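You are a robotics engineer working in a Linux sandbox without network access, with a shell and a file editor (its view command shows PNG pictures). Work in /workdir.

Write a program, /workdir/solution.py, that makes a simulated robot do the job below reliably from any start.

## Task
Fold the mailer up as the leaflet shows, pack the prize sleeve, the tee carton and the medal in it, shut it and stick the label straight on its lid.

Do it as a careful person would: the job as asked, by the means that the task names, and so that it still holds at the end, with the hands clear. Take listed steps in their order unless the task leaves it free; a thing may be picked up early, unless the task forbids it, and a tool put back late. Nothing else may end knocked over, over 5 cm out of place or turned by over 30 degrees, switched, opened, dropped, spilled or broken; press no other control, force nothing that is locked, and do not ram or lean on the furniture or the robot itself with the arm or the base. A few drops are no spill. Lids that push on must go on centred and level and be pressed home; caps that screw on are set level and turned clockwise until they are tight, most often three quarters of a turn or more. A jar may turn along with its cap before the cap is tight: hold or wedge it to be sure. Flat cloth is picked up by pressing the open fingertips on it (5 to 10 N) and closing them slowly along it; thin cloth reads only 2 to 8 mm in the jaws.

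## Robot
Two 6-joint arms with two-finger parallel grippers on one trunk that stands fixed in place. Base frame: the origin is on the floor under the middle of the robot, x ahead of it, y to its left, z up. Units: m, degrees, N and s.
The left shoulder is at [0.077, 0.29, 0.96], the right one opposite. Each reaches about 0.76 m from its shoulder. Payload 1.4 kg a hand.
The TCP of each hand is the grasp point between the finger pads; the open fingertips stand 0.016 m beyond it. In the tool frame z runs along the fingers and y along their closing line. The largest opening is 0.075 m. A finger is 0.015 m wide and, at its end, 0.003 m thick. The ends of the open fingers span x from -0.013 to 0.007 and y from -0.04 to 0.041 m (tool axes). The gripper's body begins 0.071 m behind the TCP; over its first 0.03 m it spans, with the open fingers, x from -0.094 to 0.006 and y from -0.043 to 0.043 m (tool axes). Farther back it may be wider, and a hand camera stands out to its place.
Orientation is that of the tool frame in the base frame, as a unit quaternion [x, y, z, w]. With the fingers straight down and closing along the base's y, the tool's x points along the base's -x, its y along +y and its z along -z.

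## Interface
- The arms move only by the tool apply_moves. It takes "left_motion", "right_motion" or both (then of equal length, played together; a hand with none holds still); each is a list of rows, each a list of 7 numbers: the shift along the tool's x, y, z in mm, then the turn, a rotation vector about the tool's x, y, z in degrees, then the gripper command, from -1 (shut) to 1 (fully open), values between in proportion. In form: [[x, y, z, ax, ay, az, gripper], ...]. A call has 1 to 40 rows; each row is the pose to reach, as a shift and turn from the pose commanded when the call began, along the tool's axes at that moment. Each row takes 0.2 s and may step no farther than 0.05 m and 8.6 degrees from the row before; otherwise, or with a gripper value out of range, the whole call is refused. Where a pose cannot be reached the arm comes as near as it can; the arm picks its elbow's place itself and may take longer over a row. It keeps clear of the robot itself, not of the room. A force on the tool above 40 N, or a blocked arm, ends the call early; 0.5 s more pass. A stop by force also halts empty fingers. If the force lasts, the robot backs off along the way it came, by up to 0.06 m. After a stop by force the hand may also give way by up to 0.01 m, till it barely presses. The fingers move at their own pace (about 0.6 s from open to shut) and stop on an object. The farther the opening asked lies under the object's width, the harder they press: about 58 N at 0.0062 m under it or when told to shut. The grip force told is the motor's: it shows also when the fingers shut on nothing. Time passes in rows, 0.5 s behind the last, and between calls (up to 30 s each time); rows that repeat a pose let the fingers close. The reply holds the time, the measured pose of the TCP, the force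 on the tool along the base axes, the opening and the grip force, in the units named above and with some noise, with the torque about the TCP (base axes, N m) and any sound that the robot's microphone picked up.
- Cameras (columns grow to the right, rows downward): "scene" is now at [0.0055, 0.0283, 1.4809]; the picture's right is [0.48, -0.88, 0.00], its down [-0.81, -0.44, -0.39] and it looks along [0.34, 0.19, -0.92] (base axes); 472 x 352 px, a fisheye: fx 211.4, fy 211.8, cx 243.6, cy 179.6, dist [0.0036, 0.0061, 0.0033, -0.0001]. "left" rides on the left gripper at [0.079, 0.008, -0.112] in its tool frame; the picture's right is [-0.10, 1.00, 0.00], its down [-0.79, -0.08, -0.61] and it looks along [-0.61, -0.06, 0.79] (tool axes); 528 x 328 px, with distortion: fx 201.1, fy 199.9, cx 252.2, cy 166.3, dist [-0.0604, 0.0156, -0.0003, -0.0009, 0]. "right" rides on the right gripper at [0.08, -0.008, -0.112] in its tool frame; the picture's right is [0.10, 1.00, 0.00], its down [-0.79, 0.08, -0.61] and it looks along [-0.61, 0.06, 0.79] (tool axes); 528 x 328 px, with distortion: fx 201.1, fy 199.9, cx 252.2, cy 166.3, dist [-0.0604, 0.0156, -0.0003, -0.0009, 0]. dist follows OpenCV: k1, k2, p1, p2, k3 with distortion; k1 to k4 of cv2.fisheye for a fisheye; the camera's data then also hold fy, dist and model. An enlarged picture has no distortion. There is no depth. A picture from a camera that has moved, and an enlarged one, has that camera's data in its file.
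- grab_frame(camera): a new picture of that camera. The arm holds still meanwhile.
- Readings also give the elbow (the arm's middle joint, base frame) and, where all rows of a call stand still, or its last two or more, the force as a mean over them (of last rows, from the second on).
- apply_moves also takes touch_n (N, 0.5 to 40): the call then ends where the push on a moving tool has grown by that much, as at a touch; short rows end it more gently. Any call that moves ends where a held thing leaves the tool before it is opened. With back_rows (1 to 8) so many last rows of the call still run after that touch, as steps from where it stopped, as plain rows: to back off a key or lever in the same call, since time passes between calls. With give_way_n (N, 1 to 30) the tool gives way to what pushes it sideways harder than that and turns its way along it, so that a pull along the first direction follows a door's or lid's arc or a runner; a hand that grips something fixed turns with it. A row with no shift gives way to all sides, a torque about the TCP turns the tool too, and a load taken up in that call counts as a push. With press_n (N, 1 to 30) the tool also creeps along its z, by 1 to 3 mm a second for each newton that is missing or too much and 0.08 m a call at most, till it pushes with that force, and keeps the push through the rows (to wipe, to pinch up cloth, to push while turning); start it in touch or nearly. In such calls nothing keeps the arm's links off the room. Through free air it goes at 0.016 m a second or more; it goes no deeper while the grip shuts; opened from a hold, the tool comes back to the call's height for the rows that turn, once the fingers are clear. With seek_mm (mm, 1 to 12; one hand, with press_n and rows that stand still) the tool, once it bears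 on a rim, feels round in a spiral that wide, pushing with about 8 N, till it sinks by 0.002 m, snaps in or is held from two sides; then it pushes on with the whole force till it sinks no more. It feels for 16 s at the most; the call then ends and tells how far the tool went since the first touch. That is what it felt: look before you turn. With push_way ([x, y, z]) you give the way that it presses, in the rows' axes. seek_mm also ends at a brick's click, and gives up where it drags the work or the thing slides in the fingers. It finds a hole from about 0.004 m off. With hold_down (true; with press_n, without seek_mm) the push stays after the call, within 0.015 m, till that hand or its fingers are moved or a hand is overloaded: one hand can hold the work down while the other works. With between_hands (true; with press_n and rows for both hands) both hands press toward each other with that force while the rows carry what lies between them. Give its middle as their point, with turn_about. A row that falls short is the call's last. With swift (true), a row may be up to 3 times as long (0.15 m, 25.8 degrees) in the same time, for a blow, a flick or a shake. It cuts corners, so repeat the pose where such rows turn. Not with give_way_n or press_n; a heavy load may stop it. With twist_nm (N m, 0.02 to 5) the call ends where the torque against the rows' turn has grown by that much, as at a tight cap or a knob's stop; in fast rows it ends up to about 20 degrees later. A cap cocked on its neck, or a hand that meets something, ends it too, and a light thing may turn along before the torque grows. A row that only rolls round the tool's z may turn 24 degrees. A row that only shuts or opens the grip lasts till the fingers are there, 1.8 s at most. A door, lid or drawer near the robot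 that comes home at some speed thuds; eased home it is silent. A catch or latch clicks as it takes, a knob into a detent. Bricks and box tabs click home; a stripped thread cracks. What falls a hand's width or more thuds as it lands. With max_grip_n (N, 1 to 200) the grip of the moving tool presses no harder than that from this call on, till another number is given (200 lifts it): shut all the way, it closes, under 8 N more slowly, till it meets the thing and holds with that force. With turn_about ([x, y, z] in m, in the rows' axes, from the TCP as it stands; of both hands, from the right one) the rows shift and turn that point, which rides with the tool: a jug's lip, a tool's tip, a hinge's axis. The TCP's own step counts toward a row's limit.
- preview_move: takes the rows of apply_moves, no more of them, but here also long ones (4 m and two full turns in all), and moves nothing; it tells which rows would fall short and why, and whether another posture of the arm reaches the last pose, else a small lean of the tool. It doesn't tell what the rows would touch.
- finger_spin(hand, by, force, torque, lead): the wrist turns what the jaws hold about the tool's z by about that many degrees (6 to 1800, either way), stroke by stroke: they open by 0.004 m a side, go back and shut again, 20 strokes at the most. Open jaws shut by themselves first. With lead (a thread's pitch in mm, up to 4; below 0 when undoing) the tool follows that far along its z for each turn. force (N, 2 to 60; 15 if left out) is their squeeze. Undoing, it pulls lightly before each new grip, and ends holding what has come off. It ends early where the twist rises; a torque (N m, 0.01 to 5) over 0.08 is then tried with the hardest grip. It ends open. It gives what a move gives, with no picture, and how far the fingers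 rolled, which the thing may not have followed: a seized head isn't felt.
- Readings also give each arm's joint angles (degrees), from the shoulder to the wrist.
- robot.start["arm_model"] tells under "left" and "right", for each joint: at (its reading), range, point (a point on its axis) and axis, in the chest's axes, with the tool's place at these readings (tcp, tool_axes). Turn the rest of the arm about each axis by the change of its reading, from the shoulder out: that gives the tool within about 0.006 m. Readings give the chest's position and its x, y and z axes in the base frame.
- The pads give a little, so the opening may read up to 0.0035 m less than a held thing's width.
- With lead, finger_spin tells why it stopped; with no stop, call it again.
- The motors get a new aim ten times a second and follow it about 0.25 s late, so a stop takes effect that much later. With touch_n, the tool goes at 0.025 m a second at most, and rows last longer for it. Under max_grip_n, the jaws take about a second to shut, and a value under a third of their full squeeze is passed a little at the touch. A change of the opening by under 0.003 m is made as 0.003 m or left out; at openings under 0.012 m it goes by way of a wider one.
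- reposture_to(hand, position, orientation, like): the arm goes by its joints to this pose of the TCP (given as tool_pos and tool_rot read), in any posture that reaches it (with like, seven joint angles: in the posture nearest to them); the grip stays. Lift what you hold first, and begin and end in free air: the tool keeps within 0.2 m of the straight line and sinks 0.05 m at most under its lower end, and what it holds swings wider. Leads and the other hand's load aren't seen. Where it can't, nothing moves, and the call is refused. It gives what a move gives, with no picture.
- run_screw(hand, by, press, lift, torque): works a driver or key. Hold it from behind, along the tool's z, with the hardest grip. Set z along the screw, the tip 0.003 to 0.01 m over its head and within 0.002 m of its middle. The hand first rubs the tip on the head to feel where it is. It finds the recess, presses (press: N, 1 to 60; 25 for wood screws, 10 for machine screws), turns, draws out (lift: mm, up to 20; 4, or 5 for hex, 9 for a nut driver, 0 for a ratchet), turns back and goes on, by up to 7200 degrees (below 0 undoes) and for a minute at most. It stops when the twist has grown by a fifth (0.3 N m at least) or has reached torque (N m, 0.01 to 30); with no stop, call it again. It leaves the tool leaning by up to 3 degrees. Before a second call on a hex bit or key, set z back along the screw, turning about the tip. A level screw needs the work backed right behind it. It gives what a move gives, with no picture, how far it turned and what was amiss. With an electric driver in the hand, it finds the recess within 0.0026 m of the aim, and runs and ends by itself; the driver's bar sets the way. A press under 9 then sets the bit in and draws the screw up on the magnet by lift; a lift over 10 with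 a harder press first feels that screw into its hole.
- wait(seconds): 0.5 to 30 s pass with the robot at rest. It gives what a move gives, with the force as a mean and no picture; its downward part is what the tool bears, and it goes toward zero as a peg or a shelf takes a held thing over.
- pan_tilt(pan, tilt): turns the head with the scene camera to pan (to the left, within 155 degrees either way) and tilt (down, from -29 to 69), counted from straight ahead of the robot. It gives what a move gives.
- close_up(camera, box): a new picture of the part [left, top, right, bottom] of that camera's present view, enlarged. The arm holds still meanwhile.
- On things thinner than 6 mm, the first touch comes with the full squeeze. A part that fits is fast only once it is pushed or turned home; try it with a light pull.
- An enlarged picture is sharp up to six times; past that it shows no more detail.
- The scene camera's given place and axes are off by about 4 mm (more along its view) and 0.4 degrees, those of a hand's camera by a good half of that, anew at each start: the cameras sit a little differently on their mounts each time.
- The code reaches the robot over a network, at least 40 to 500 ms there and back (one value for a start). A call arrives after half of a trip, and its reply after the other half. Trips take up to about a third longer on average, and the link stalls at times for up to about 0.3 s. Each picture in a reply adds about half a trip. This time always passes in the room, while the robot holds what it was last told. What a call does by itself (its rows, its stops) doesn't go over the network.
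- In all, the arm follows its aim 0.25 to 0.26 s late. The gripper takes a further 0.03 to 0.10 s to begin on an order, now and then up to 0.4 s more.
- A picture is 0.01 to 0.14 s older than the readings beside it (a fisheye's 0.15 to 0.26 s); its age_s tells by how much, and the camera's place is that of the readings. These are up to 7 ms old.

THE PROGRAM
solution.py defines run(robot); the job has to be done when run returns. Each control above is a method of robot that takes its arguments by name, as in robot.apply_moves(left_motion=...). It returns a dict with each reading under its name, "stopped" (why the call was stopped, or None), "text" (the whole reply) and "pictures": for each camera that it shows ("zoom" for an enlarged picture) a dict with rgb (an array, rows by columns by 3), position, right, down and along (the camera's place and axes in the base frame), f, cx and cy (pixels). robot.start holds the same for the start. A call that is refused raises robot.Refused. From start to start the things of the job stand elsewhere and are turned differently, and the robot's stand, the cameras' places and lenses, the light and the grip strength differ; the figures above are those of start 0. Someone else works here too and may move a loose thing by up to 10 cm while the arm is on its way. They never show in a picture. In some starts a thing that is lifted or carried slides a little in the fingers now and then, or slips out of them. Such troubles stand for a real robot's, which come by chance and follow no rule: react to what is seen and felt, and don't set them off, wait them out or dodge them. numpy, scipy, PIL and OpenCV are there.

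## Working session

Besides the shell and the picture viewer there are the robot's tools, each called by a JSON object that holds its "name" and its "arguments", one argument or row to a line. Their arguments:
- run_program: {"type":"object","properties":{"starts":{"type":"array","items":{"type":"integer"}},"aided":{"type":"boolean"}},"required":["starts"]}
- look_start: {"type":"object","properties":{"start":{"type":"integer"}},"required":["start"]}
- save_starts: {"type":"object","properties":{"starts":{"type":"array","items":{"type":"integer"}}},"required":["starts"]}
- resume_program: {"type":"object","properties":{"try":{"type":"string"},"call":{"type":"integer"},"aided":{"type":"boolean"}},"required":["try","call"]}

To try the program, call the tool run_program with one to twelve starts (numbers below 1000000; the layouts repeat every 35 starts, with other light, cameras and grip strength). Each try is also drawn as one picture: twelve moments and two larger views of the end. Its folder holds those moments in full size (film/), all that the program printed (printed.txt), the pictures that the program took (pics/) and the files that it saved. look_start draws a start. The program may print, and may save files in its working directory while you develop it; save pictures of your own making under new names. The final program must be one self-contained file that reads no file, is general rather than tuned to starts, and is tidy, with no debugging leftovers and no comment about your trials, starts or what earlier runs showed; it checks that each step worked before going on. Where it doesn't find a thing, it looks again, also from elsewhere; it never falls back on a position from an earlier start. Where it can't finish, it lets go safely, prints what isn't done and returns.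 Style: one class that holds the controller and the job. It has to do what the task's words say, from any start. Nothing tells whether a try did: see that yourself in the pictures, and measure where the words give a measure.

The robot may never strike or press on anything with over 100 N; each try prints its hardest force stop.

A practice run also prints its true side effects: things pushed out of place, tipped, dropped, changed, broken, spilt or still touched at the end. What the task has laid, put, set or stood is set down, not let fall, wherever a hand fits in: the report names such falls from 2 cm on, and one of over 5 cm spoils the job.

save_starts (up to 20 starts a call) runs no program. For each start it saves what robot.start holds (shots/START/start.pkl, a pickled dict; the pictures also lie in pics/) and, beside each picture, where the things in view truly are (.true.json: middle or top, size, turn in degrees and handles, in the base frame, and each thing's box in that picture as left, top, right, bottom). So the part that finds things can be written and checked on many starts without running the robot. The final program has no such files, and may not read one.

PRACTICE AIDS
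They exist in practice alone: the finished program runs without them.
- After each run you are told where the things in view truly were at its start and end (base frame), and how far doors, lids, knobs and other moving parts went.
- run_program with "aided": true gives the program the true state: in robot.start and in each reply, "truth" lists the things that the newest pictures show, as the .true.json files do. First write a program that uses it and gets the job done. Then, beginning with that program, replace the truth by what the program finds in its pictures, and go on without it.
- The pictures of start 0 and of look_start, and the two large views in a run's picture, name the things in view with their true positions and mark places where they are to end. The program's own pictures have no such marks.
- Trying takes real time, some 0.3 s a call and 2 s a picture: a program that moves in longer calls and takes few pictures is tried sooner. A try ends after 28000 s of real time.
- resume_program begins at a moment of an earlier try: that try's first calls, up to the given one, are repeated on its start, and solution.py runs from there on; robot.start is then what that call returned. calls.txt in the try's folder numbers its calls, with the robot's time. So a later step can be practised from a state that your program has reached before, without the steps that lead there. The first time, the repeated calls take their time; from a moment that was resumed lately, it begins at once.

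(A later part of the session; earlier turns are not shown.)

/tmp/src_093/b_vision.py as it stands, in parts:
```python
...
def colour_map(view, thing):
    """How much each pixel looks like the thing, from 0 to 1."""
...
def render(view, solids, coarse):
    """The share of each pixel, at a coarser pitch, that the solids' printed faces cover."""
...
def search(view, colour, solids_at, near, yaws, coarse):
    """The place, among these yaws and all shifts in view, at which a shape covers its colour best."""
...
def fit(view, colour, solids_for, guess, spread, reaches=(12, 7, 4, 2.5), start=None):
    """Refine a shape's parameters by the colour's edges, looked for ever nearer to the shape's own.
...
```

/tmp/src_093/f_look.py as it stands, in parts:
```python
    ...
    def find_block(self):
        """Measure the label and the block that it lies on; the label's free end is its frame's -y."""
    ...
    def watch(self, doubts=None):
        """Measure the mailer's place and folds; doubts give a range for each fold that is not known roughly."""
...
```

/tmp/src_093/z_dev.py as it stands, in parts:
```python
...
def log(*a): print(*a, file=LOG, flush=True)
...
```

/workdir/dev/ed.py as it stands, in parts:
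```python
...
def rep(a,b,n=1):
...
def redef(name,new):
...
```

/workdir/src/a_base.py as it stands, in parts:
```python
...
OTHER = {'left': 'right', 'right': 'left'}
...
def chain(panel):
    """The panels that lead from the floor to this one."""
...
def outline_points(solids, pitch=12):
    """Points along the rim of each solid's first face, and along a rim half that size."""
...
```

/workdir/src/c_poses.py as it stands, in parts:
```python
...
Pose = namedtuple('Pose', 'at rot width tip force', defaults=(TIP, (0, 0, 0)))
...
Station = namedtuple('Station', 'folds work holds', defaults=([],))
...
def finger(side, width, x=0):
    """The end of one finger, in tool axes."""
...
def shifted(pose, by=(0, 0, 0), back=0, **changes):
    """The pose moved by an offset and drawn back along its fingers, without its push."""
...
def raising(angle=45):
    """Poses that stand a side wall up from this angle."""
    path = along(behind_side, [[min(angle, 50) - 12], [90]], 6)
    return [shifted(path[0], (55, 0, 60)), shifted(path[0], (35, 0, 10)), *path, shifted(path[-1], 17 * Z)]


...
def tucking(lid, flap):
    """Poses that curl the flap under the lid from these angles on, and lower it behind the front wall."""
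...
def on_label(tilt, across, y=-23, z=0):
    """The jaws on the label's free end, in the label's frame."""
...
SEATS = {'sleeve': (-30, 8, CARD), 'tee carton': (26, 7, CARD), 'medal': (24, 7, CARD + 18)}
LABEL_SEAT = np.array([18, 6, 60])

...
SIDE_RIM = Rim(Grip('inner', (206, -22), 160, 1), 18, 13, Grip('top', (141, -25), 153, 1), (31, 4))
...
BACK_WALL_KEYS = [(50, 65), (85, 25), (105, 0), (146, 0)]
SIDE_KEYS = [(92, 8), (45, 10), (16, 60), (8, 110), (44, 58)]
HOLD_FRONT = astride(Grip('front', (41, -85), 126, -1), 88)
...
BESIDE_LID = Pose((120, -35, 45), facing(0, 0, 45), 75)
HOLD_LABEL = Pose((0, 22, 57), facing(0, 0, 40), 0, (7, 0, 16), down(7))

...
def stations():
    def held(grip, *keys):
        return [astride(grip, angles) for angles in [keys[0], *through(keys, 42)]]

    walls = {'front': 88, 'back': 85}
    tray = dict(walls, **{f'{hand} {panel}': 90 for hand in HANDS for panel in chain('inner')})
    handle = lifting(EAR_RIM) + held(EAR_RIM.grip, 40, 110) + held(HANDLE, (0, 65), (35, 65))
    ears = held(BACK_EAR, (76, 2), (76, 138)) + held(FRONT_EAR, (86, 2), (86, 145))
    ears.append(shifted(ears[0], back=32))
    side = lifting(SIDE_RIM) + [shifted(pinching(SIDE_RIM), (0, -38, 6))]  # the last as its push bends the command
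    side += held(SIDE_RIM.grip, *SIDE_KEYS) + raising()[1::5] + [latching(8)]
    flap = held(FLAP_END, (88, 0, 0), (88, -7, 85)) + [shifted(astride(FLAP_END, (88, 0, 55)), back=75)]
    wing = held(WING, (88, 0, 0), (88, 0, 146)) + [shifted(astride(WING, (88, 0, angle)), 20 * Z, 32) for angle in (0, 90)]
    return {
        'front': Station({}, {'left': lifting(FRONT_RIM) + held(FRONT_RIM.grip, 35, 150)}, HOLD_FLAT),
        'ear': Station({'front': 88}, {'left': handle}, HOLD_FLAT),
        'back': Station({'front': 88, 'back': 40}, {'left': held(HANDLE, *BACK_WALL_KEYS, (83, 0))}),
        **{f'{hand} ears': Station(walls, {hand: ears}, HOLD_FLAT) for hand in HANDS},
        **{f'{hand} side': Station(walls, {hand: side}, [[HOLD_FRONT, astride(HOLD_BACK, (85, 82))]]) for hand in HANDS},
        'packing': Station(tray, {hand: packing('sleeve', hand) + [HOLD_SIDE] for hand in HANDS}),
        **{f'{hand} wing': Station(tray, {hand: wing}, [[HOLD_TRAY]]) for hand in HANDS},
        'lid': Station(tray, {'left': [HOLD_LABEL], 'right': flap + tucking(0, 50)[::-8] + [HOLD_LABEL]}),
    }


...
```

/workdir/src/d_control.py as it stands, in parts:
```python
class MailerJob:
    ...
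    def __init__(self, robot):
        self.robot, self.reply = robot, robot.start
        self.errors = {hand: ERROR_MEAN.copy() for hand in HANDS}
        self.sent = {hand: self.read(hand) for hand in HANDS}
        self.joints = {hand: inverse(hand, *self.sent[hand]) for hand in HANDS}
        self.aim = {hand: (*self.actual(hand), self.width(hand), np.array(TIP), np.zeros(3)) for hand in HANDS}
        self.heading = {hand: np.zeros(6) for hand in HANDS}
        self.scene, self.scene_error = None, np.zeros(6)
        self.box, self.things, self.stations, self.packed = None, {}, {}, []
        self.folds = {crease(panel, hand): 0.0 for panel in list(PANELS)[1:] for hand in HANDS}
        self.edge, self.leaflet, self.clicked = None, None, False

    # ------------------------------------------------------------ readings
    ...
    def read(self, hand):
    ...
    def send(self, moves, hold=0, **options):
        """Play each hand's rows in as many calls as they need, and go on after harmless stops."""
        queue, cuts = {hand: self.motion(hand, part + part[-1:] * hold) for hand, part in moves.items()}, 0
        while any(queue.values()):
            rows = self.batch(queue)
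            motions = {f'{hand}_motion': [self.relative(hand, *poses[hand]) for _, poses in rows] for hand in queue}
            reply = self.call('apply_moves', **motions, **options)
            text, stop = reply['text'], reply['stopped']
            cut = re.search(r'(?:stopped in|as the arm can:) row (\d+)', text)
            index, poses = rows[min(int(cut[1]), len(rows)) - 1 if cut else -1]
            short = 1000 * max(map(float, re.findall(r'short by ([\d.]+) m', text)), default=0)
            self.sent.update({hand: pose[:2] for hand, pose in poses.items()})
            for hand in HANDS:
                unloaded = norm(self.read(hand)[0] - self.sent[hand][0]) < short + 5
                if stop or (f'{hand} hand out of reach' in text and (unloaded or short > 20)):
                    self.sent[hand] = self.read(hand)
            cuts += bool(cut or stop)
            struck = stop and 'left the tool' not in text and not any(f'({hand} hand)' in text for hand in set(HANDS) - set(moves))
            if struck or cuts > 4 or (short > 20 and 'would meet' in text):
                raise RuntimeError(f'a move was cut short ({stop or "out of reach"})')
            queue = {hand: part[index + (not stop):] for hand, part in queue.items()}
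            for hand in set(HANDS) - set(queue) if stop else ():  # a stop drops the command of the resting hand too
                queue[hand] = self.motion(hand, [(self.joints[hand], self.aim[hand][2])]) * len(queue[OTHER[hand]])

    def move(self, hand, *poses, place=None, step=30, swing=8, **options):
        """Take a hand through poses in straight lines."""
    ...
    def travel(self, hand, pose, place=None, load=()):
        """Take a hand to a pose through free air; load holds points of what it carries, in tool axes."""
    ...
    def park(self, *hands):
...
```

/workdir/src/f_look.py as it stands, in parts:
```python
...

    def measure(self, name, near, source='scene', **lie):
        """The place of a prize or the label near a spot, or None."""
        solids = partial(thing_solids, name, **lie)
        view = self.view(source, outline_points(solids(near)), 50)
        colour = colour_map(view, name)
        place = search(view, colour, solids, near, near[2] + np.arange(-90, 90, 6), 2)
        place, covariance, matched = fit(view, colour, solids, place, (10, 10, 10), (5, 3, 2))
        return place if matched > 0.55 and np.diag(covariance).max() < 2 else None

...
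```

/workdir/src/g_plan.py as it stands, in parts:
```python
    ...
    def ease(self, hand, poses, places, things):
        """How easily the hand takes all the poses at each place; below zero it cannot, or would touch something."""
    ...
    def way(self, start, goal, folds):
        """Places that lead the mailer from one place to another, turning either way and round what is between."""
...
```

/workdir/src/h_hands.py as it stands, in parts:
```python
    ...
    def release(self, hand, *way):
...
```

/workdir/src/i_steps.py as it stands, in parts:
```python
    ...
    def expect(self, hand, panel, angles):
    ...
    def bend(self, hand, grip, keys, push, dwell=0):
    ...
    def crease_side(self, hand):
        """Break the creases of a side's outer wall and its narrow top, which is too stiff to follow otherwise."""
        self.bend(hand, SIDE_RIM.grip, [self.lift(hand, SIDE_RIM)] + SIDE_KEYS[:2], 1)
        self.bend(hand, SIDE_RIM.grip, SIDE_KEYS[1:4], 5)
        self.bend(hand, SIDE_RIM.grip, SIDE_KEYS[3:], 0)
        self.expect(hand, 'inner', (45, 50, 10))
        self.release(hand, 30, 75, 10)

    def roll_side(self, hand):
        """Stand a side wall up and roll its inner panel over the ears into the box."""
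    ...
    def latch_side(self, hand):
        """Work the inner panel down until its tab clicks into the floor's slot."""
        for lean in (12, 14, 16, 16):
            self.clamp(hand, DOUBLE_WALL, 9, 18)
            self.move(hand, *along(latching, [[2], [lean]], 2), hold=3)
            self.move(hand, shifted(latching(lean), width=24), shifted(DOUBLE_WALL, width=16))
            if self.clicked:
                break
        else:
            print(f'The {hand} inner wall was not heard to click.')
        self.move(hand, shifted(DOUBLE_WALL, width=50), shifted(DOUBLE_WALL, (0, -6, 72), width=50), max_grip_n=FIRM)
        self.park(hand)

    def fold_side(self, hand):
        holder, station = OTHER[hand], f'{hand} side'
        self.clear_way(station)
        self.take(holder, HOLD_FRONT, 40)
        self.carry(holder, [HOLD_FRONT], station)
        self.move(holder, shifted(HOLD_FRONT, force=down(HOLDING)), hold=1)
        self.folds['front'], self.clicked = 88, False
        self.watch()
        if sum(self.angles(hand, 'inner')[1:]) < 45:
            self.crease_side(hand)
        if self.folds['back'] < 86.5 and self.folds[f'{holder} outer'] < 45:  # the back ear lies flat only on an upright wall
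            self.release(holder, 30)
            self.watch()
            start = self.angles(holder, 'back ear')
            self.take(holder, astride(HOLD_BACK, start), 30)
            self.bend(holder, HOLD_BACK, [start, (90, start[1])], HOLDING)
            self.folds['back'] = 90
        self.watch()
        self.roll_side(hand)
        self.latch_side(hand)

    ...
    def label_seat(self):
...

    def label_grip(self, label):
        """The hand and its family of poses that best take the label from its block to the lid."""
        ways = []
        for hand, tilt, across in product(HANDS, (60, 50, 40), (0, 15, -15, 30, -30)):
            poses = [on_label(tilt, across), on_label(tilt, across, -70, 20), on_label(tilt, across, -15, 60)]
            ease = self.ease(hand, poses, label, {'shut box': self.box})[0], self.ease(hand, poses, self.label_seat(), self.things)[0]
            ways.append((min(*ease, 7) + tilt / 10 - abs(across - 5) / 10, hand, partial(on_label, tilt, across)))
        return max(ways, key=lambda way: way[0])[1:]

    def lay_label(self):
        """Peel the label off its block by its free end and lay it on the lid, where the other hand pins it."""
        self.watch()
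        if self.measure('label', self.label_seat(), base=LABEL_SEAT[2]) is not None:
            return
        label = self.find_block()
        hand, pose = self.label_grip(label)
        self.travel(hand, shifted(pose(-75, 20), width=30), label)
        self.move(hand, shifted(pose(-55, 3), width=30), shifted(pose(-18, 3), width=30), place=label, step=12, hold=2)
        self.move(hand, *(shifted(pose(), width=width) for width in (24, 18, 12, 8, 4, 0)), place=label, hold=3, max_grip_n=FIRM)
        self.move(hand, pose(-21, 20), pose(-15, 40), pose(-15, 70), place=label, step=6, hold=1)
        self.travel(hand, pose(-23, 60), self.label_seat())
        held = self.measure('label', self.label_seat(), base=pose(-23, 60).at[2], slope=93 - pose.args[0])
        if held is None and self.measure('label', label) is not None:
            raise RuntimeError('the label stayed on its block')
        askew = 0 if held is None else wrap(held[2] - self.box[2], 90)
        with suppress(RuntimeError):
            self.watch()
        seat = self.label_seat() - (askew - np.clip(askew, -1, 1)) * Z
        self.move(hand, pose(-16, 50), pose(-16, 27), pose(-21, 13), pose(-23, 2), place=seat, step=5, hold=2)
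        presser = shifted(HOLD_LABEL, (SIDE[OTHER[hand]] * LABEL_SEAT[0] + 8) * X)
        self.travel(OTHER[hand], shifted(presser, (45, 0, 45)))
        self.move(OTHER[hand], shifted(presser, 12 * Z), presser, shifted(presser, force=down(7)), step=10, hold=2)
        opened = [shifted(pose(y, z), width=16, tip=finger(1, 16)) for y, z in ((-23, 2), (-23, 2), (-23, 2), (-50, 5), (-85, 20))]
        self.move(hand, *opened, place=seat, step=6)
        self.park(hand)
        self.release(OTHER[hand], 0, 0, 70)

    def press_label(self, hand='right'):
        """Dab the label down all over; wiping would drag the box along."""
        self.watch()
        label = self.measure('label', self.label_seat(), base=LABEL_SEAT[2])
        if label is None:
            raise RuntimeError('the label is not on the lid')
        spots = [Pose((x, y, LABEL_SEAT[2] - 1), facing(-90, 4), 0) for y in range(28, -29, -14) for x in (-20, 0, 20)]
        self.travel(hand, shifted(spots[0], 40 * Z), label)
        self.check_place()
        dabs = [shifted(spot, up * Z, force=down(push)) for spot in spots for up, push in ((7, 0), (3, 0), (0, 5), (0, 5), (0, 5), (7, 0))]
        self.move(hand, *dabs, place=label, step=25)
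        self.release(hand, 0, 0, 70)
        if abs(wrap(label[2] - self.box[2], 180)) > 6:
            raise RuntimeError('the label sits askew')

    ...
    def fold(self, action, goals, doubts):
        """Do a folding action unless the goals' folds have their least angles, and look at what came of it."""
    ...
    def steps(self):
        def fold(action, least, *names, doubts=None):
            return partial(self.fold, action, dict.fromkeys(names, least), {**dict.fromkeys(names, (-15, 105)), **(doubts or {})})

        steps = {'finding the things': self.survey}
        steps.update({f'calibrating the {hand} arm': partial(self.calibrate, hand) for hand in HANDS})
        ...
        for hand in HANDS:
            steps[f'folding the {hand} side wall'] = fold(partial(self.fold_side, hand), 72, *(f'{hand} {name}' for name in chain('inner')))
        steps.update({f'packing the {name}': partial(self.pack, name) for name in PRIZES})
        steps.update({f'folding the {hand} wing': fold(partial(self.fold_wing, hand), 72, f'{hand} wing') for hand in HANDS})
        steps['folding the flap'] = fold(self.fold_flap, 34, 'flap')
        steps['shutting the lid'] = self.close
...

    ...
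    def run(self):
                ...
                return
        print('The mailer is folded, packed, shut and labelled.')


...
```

View /tmp/a.png

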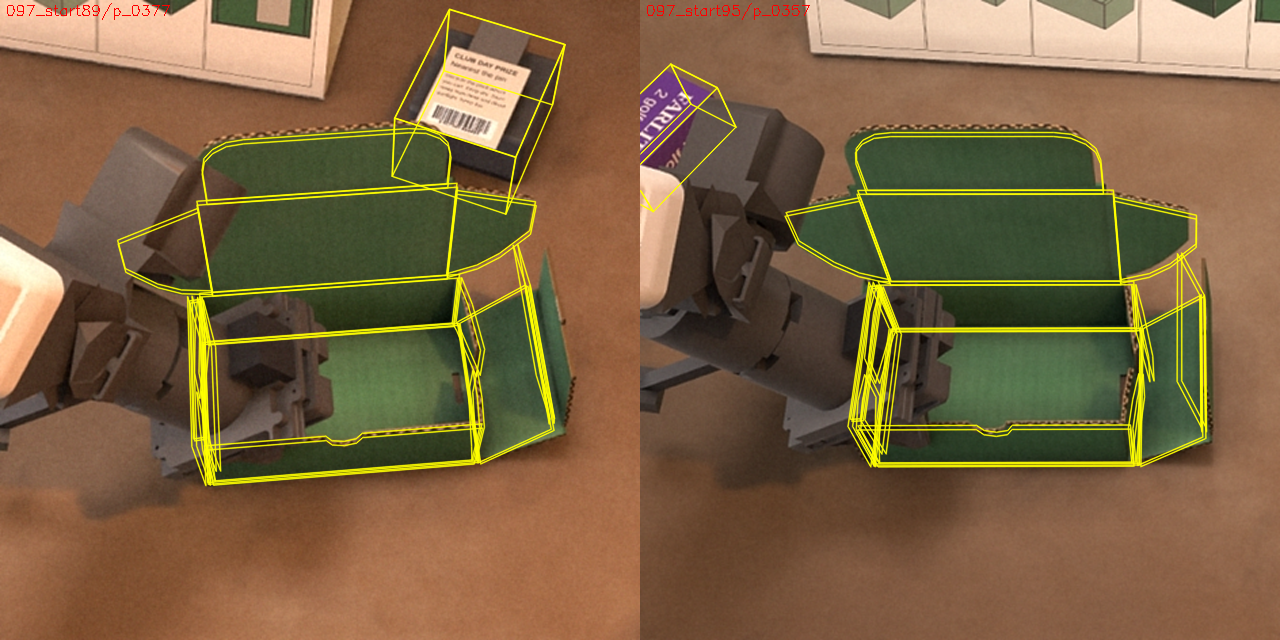

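```bash
cd /workdir && cat > /tmp/e3.py <<'EOF'
exec(open('/workdir/dev/ed.py').read())
rep("(16, 60), (8, 110), (44, 58)]", "(16, 60), (4, 104), (34, 58)]")
rep("self.bend(hand, SIDE_RIM.grip, SIDE_KEYS[1:4], 5)", "self.bend(hand, SIDE_RIM.grip, SIDE_KEYS[1:4], 5, 4)")
rep("self.expect(hand, 'inner', (45, 50, 10))", "self.expect(hand, 'inner', (29, 52, 11))")
rep('''        self.watch()
        self.roll_side(hand)''', '''        self.watch({f'{hand} outer': (5, 60)})
        self.roll_side(hand)''')
rep("[[min(angle, 50) - 12], [90]]", "[[np.clip(angle - 12, 13, 38)], [90]]")
rep('''fold(partial(self.fold_side, hand), 72, *(f'{hand} {name}' for name in chain('inner')))''',
    '''fold(partial(self.fold_side, hand), 72, f'{hand} outer', f'{hand} inner',
                                                          doubts={f'{hand} top': (0, 95)})''')
rep("fold(self.fold_flap, 34, 'flap')", "fold(self.fold_flap, 24, 'flap')")
rep("cuts > 4", "cuts > 7")
redef('measure', '''
    def measure(self, name, near, source='scene', swing=90, **lie):
        """The place of a prize or the label near a spot, or None."""
        solids = partial(thing_solids, name, **lie)
        view = self.view(source, outline_points(solids(near)), 50)
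        colour = colour_map(view, name)
        place = search(view, colour, solids, near, near[2] + np.arange(-swing, swing, 6), 2)
        place, covariance, matched = fit(view, colour, solids, place, (10, 10, 10), (5, 3, 2))
        shown = np.sum(render(view, solids(place), 1) * (view.seen - 0.4)) > 0
        return place if shown and matched > 0.55 and np.diag(covariance).max() < 2 else None
''')
redef('label_grip', '''
    def label_grip(self, hand, label):
        """The tilt and the slant at which the label is best taken from its block."""
        def merit(way):
            poses = [on_label(*way), on_label(*way, -40, 3), on_label(*way, -15, 60)]
            return min(self.ease(hand, poses, label, {'shut box': self.box})[0], 4) + (way[0] - abs(way[1])) / 10

        return max(product((60, 50, 42, 35), (0, 15, -15, -25)), key=merit)
''')
redef('lay_label', '''
    def peel_label(self, hand, label):
        """Lift the label off its block by its free end; gives the slant of the jaws on it."""
        tilt, slant = self.label_grip(hand, label)
        pose = partial(on_label, tilt, slant)
        self.travel(hand, shifted(pose(-66, 25), width=30), label)
        self.move(hand, shifted(pose(-52, 3), width=30), shifted(pose(-18, 3), width=30), place=label, step=12, hold=2)
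        self.move(hand, *(shifted(pose(), width=width) for width in (24, 18, 12, 8, 4, 0)), place=label, hold=3)
        self.move(hand, pose(-21, 20), pose(-15, 40), pose(-15, 70), place=label, step=6, hold=1)
        return slant

    def lay_label(self, hand='right'):
        """Lay the label on the lid, where the other hand pins it."""
        self.watch()
        if self.measure('label', self.label_seat(), base=LABEL_SEAT[2]) is not None:
            return
        label = self.find_block()
        pose = partial(on_label, LABEL_TILT, self.peel_label(hand, label))
        self.travel(hand, pose(-5, 60), self.label_seat())
        held = self.measure('label', self.label_seat(), swing=24, base=pose(-5, 60).at[2], slope=93 - LABEL_TILT)
        if held is None and self.measure('label', label) is not None:
            raise RuntimeError('the label stayed on its block')
        askew = 0 if held is None else held[2] - self.box[2]
        with suppress(RuntimeError):
            self.watch()
        seat = self.label_seat() - (askew - np.clip(askew, -1, 1)) * Z
        self.move(hand, pose(-16, 50), pose(-16, 27), pose(-21, 13), pose(-23, 2), place=seat, step=5, hold=2)
        self.travel(OTHER[hand], shifted(HOLD_LABEL, (45, 0, 45)))
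        self.move(OTHER[hand], shifted(HOLD_LABEL, 12 * Z), shifted(HOLD_LABEL), HOLD_LABEL, step=10, hold=2)
        opened = [shifted(pose(y, z), width=16, tip=finger(1, 16)) for y, z in ((-23, 2), (-23, 2), (-23, 2), (-50, 5), (-85, 20))]
        self.move(hand, *opened, place=seat, step=6)
        self.park(hand)
        self.release(OTHER[hand], 0, 0, 70)
''')
rep("HOLD_LABEL = Pose((0, 22, 57),", "HOLD_LABEL = Pose((-10, 22, 57),")
rep("LABEL_SEAT = np.array([18, 6, 60])", "LABEL_SEAT, LABEL_TILT = np.array([18, 6, 60]), 60")
rep("'right': flap + tucking(0, 50)[::-8] + [HOLD_LABEL]}", "'right': flap + tucking(0, 50)[::-8] + label}")
rep('''    return {
        'front': Station(''', '''    label = [shifted(on_label(LABEL_TILT, slant), LABEL_SEAT * (1, 1, 0)) for slant in (-20, 15)]
    return {
        'front': Station(''')
rep('''            raise RuntimeError('the label sits askew')''', '''            self.flaws.add('the label sits askew')''')
rep('''            print(f'The {hand} inner wall was not heard to click.')''', '''            self.flaws.add(f'the {hand} inner wall was not heard to click')''')
rep('''        self.edge, self.leaflet, self.clicked = None, None, False
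''', '''        self.edge, self.leaflet = None, None
        self.clicked, self.flaws = False, set()
''')
rep('''        print('The mailer is folded, packed, shut and labelled.')''', '''        print(', but '.join(['The mailer is folded, packed, shut and labelled', *self.flaws]) + '.')''')
rep("def measure(self, name, near, source='scene', **lie):\n        self.asked", "def measure(self, name, near, source='scene', **lie):\n        self.asked")
EOF
python3 /tmp/e3.py; grep -h "STEP 17" runs/097_start{73,95}/log.txt;  grep -h "STEP 9" runs/097_start{73,95}/log.txt; W=200 dev/lg 097_start80 545 552 | sed -E 's/F=.*//';  W=200 dev/lg 097_start89 528 532 | sed -E 's/F=.*//'; dev/mk tries=3 from=097_73:505
```

```text
[505 1166s] == STEP 17 laying the label on
[516 1182s] == STEP 17 laying the label on
[526 1191s] == STEP 17 laying the label on
[533 1198s] == STEP 17 laying the label on
[501 1202s] == STEP 17 laying the label on
[315 724s] == STEP 9 folding the right side wall
[314 755s] == STEP 9 folding the right side wall
545 measure label scene [440.3 12.9 -83.7] err [ 1.3 3.9 -0.7]
546 watch [428.1 31.9 -83.4] m0.71 err [-4.9 3.9 -0.4] 
528 measure label scene [422.7 16.7 -83.2] err [-7.3 6.7 -0.2]
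529 watch [420.3 30.8 -84. ] m0.74 err [-8.7 5.8 -0. ] 
```

```bash
cd /workdir && dev/mk tries=7 && cat > dev/ev <<'EOF'
#!/bin/bash
# ev RUN : notable events of each start
for d in /workdir/runs/$1_*; do echo "== ${d##*/} $(grep -c 'heard: click' $d/log.txt) clicks"; grep -E "  ! |FAILED|Error" $d/log.txt | grep -vE "heard: click$|left the tool" | sed -E 's/hand out of reach, approached as far as the arm can: row [0-9]+ //; s/\[([0-9]+) [0-9]+s\]/\1/; s/ +/ /g; s/; the commanded.*//; s/ \(the readings.*//; s/fold_//; s/ \/ None.*//' | cut -c1-160 | head -${2:-14}; done
EOF
chmod +x dev/ev; df -h /workdir | tail -1
```

```text
/dev/vda        252G  4.5G   77G   6% /
```

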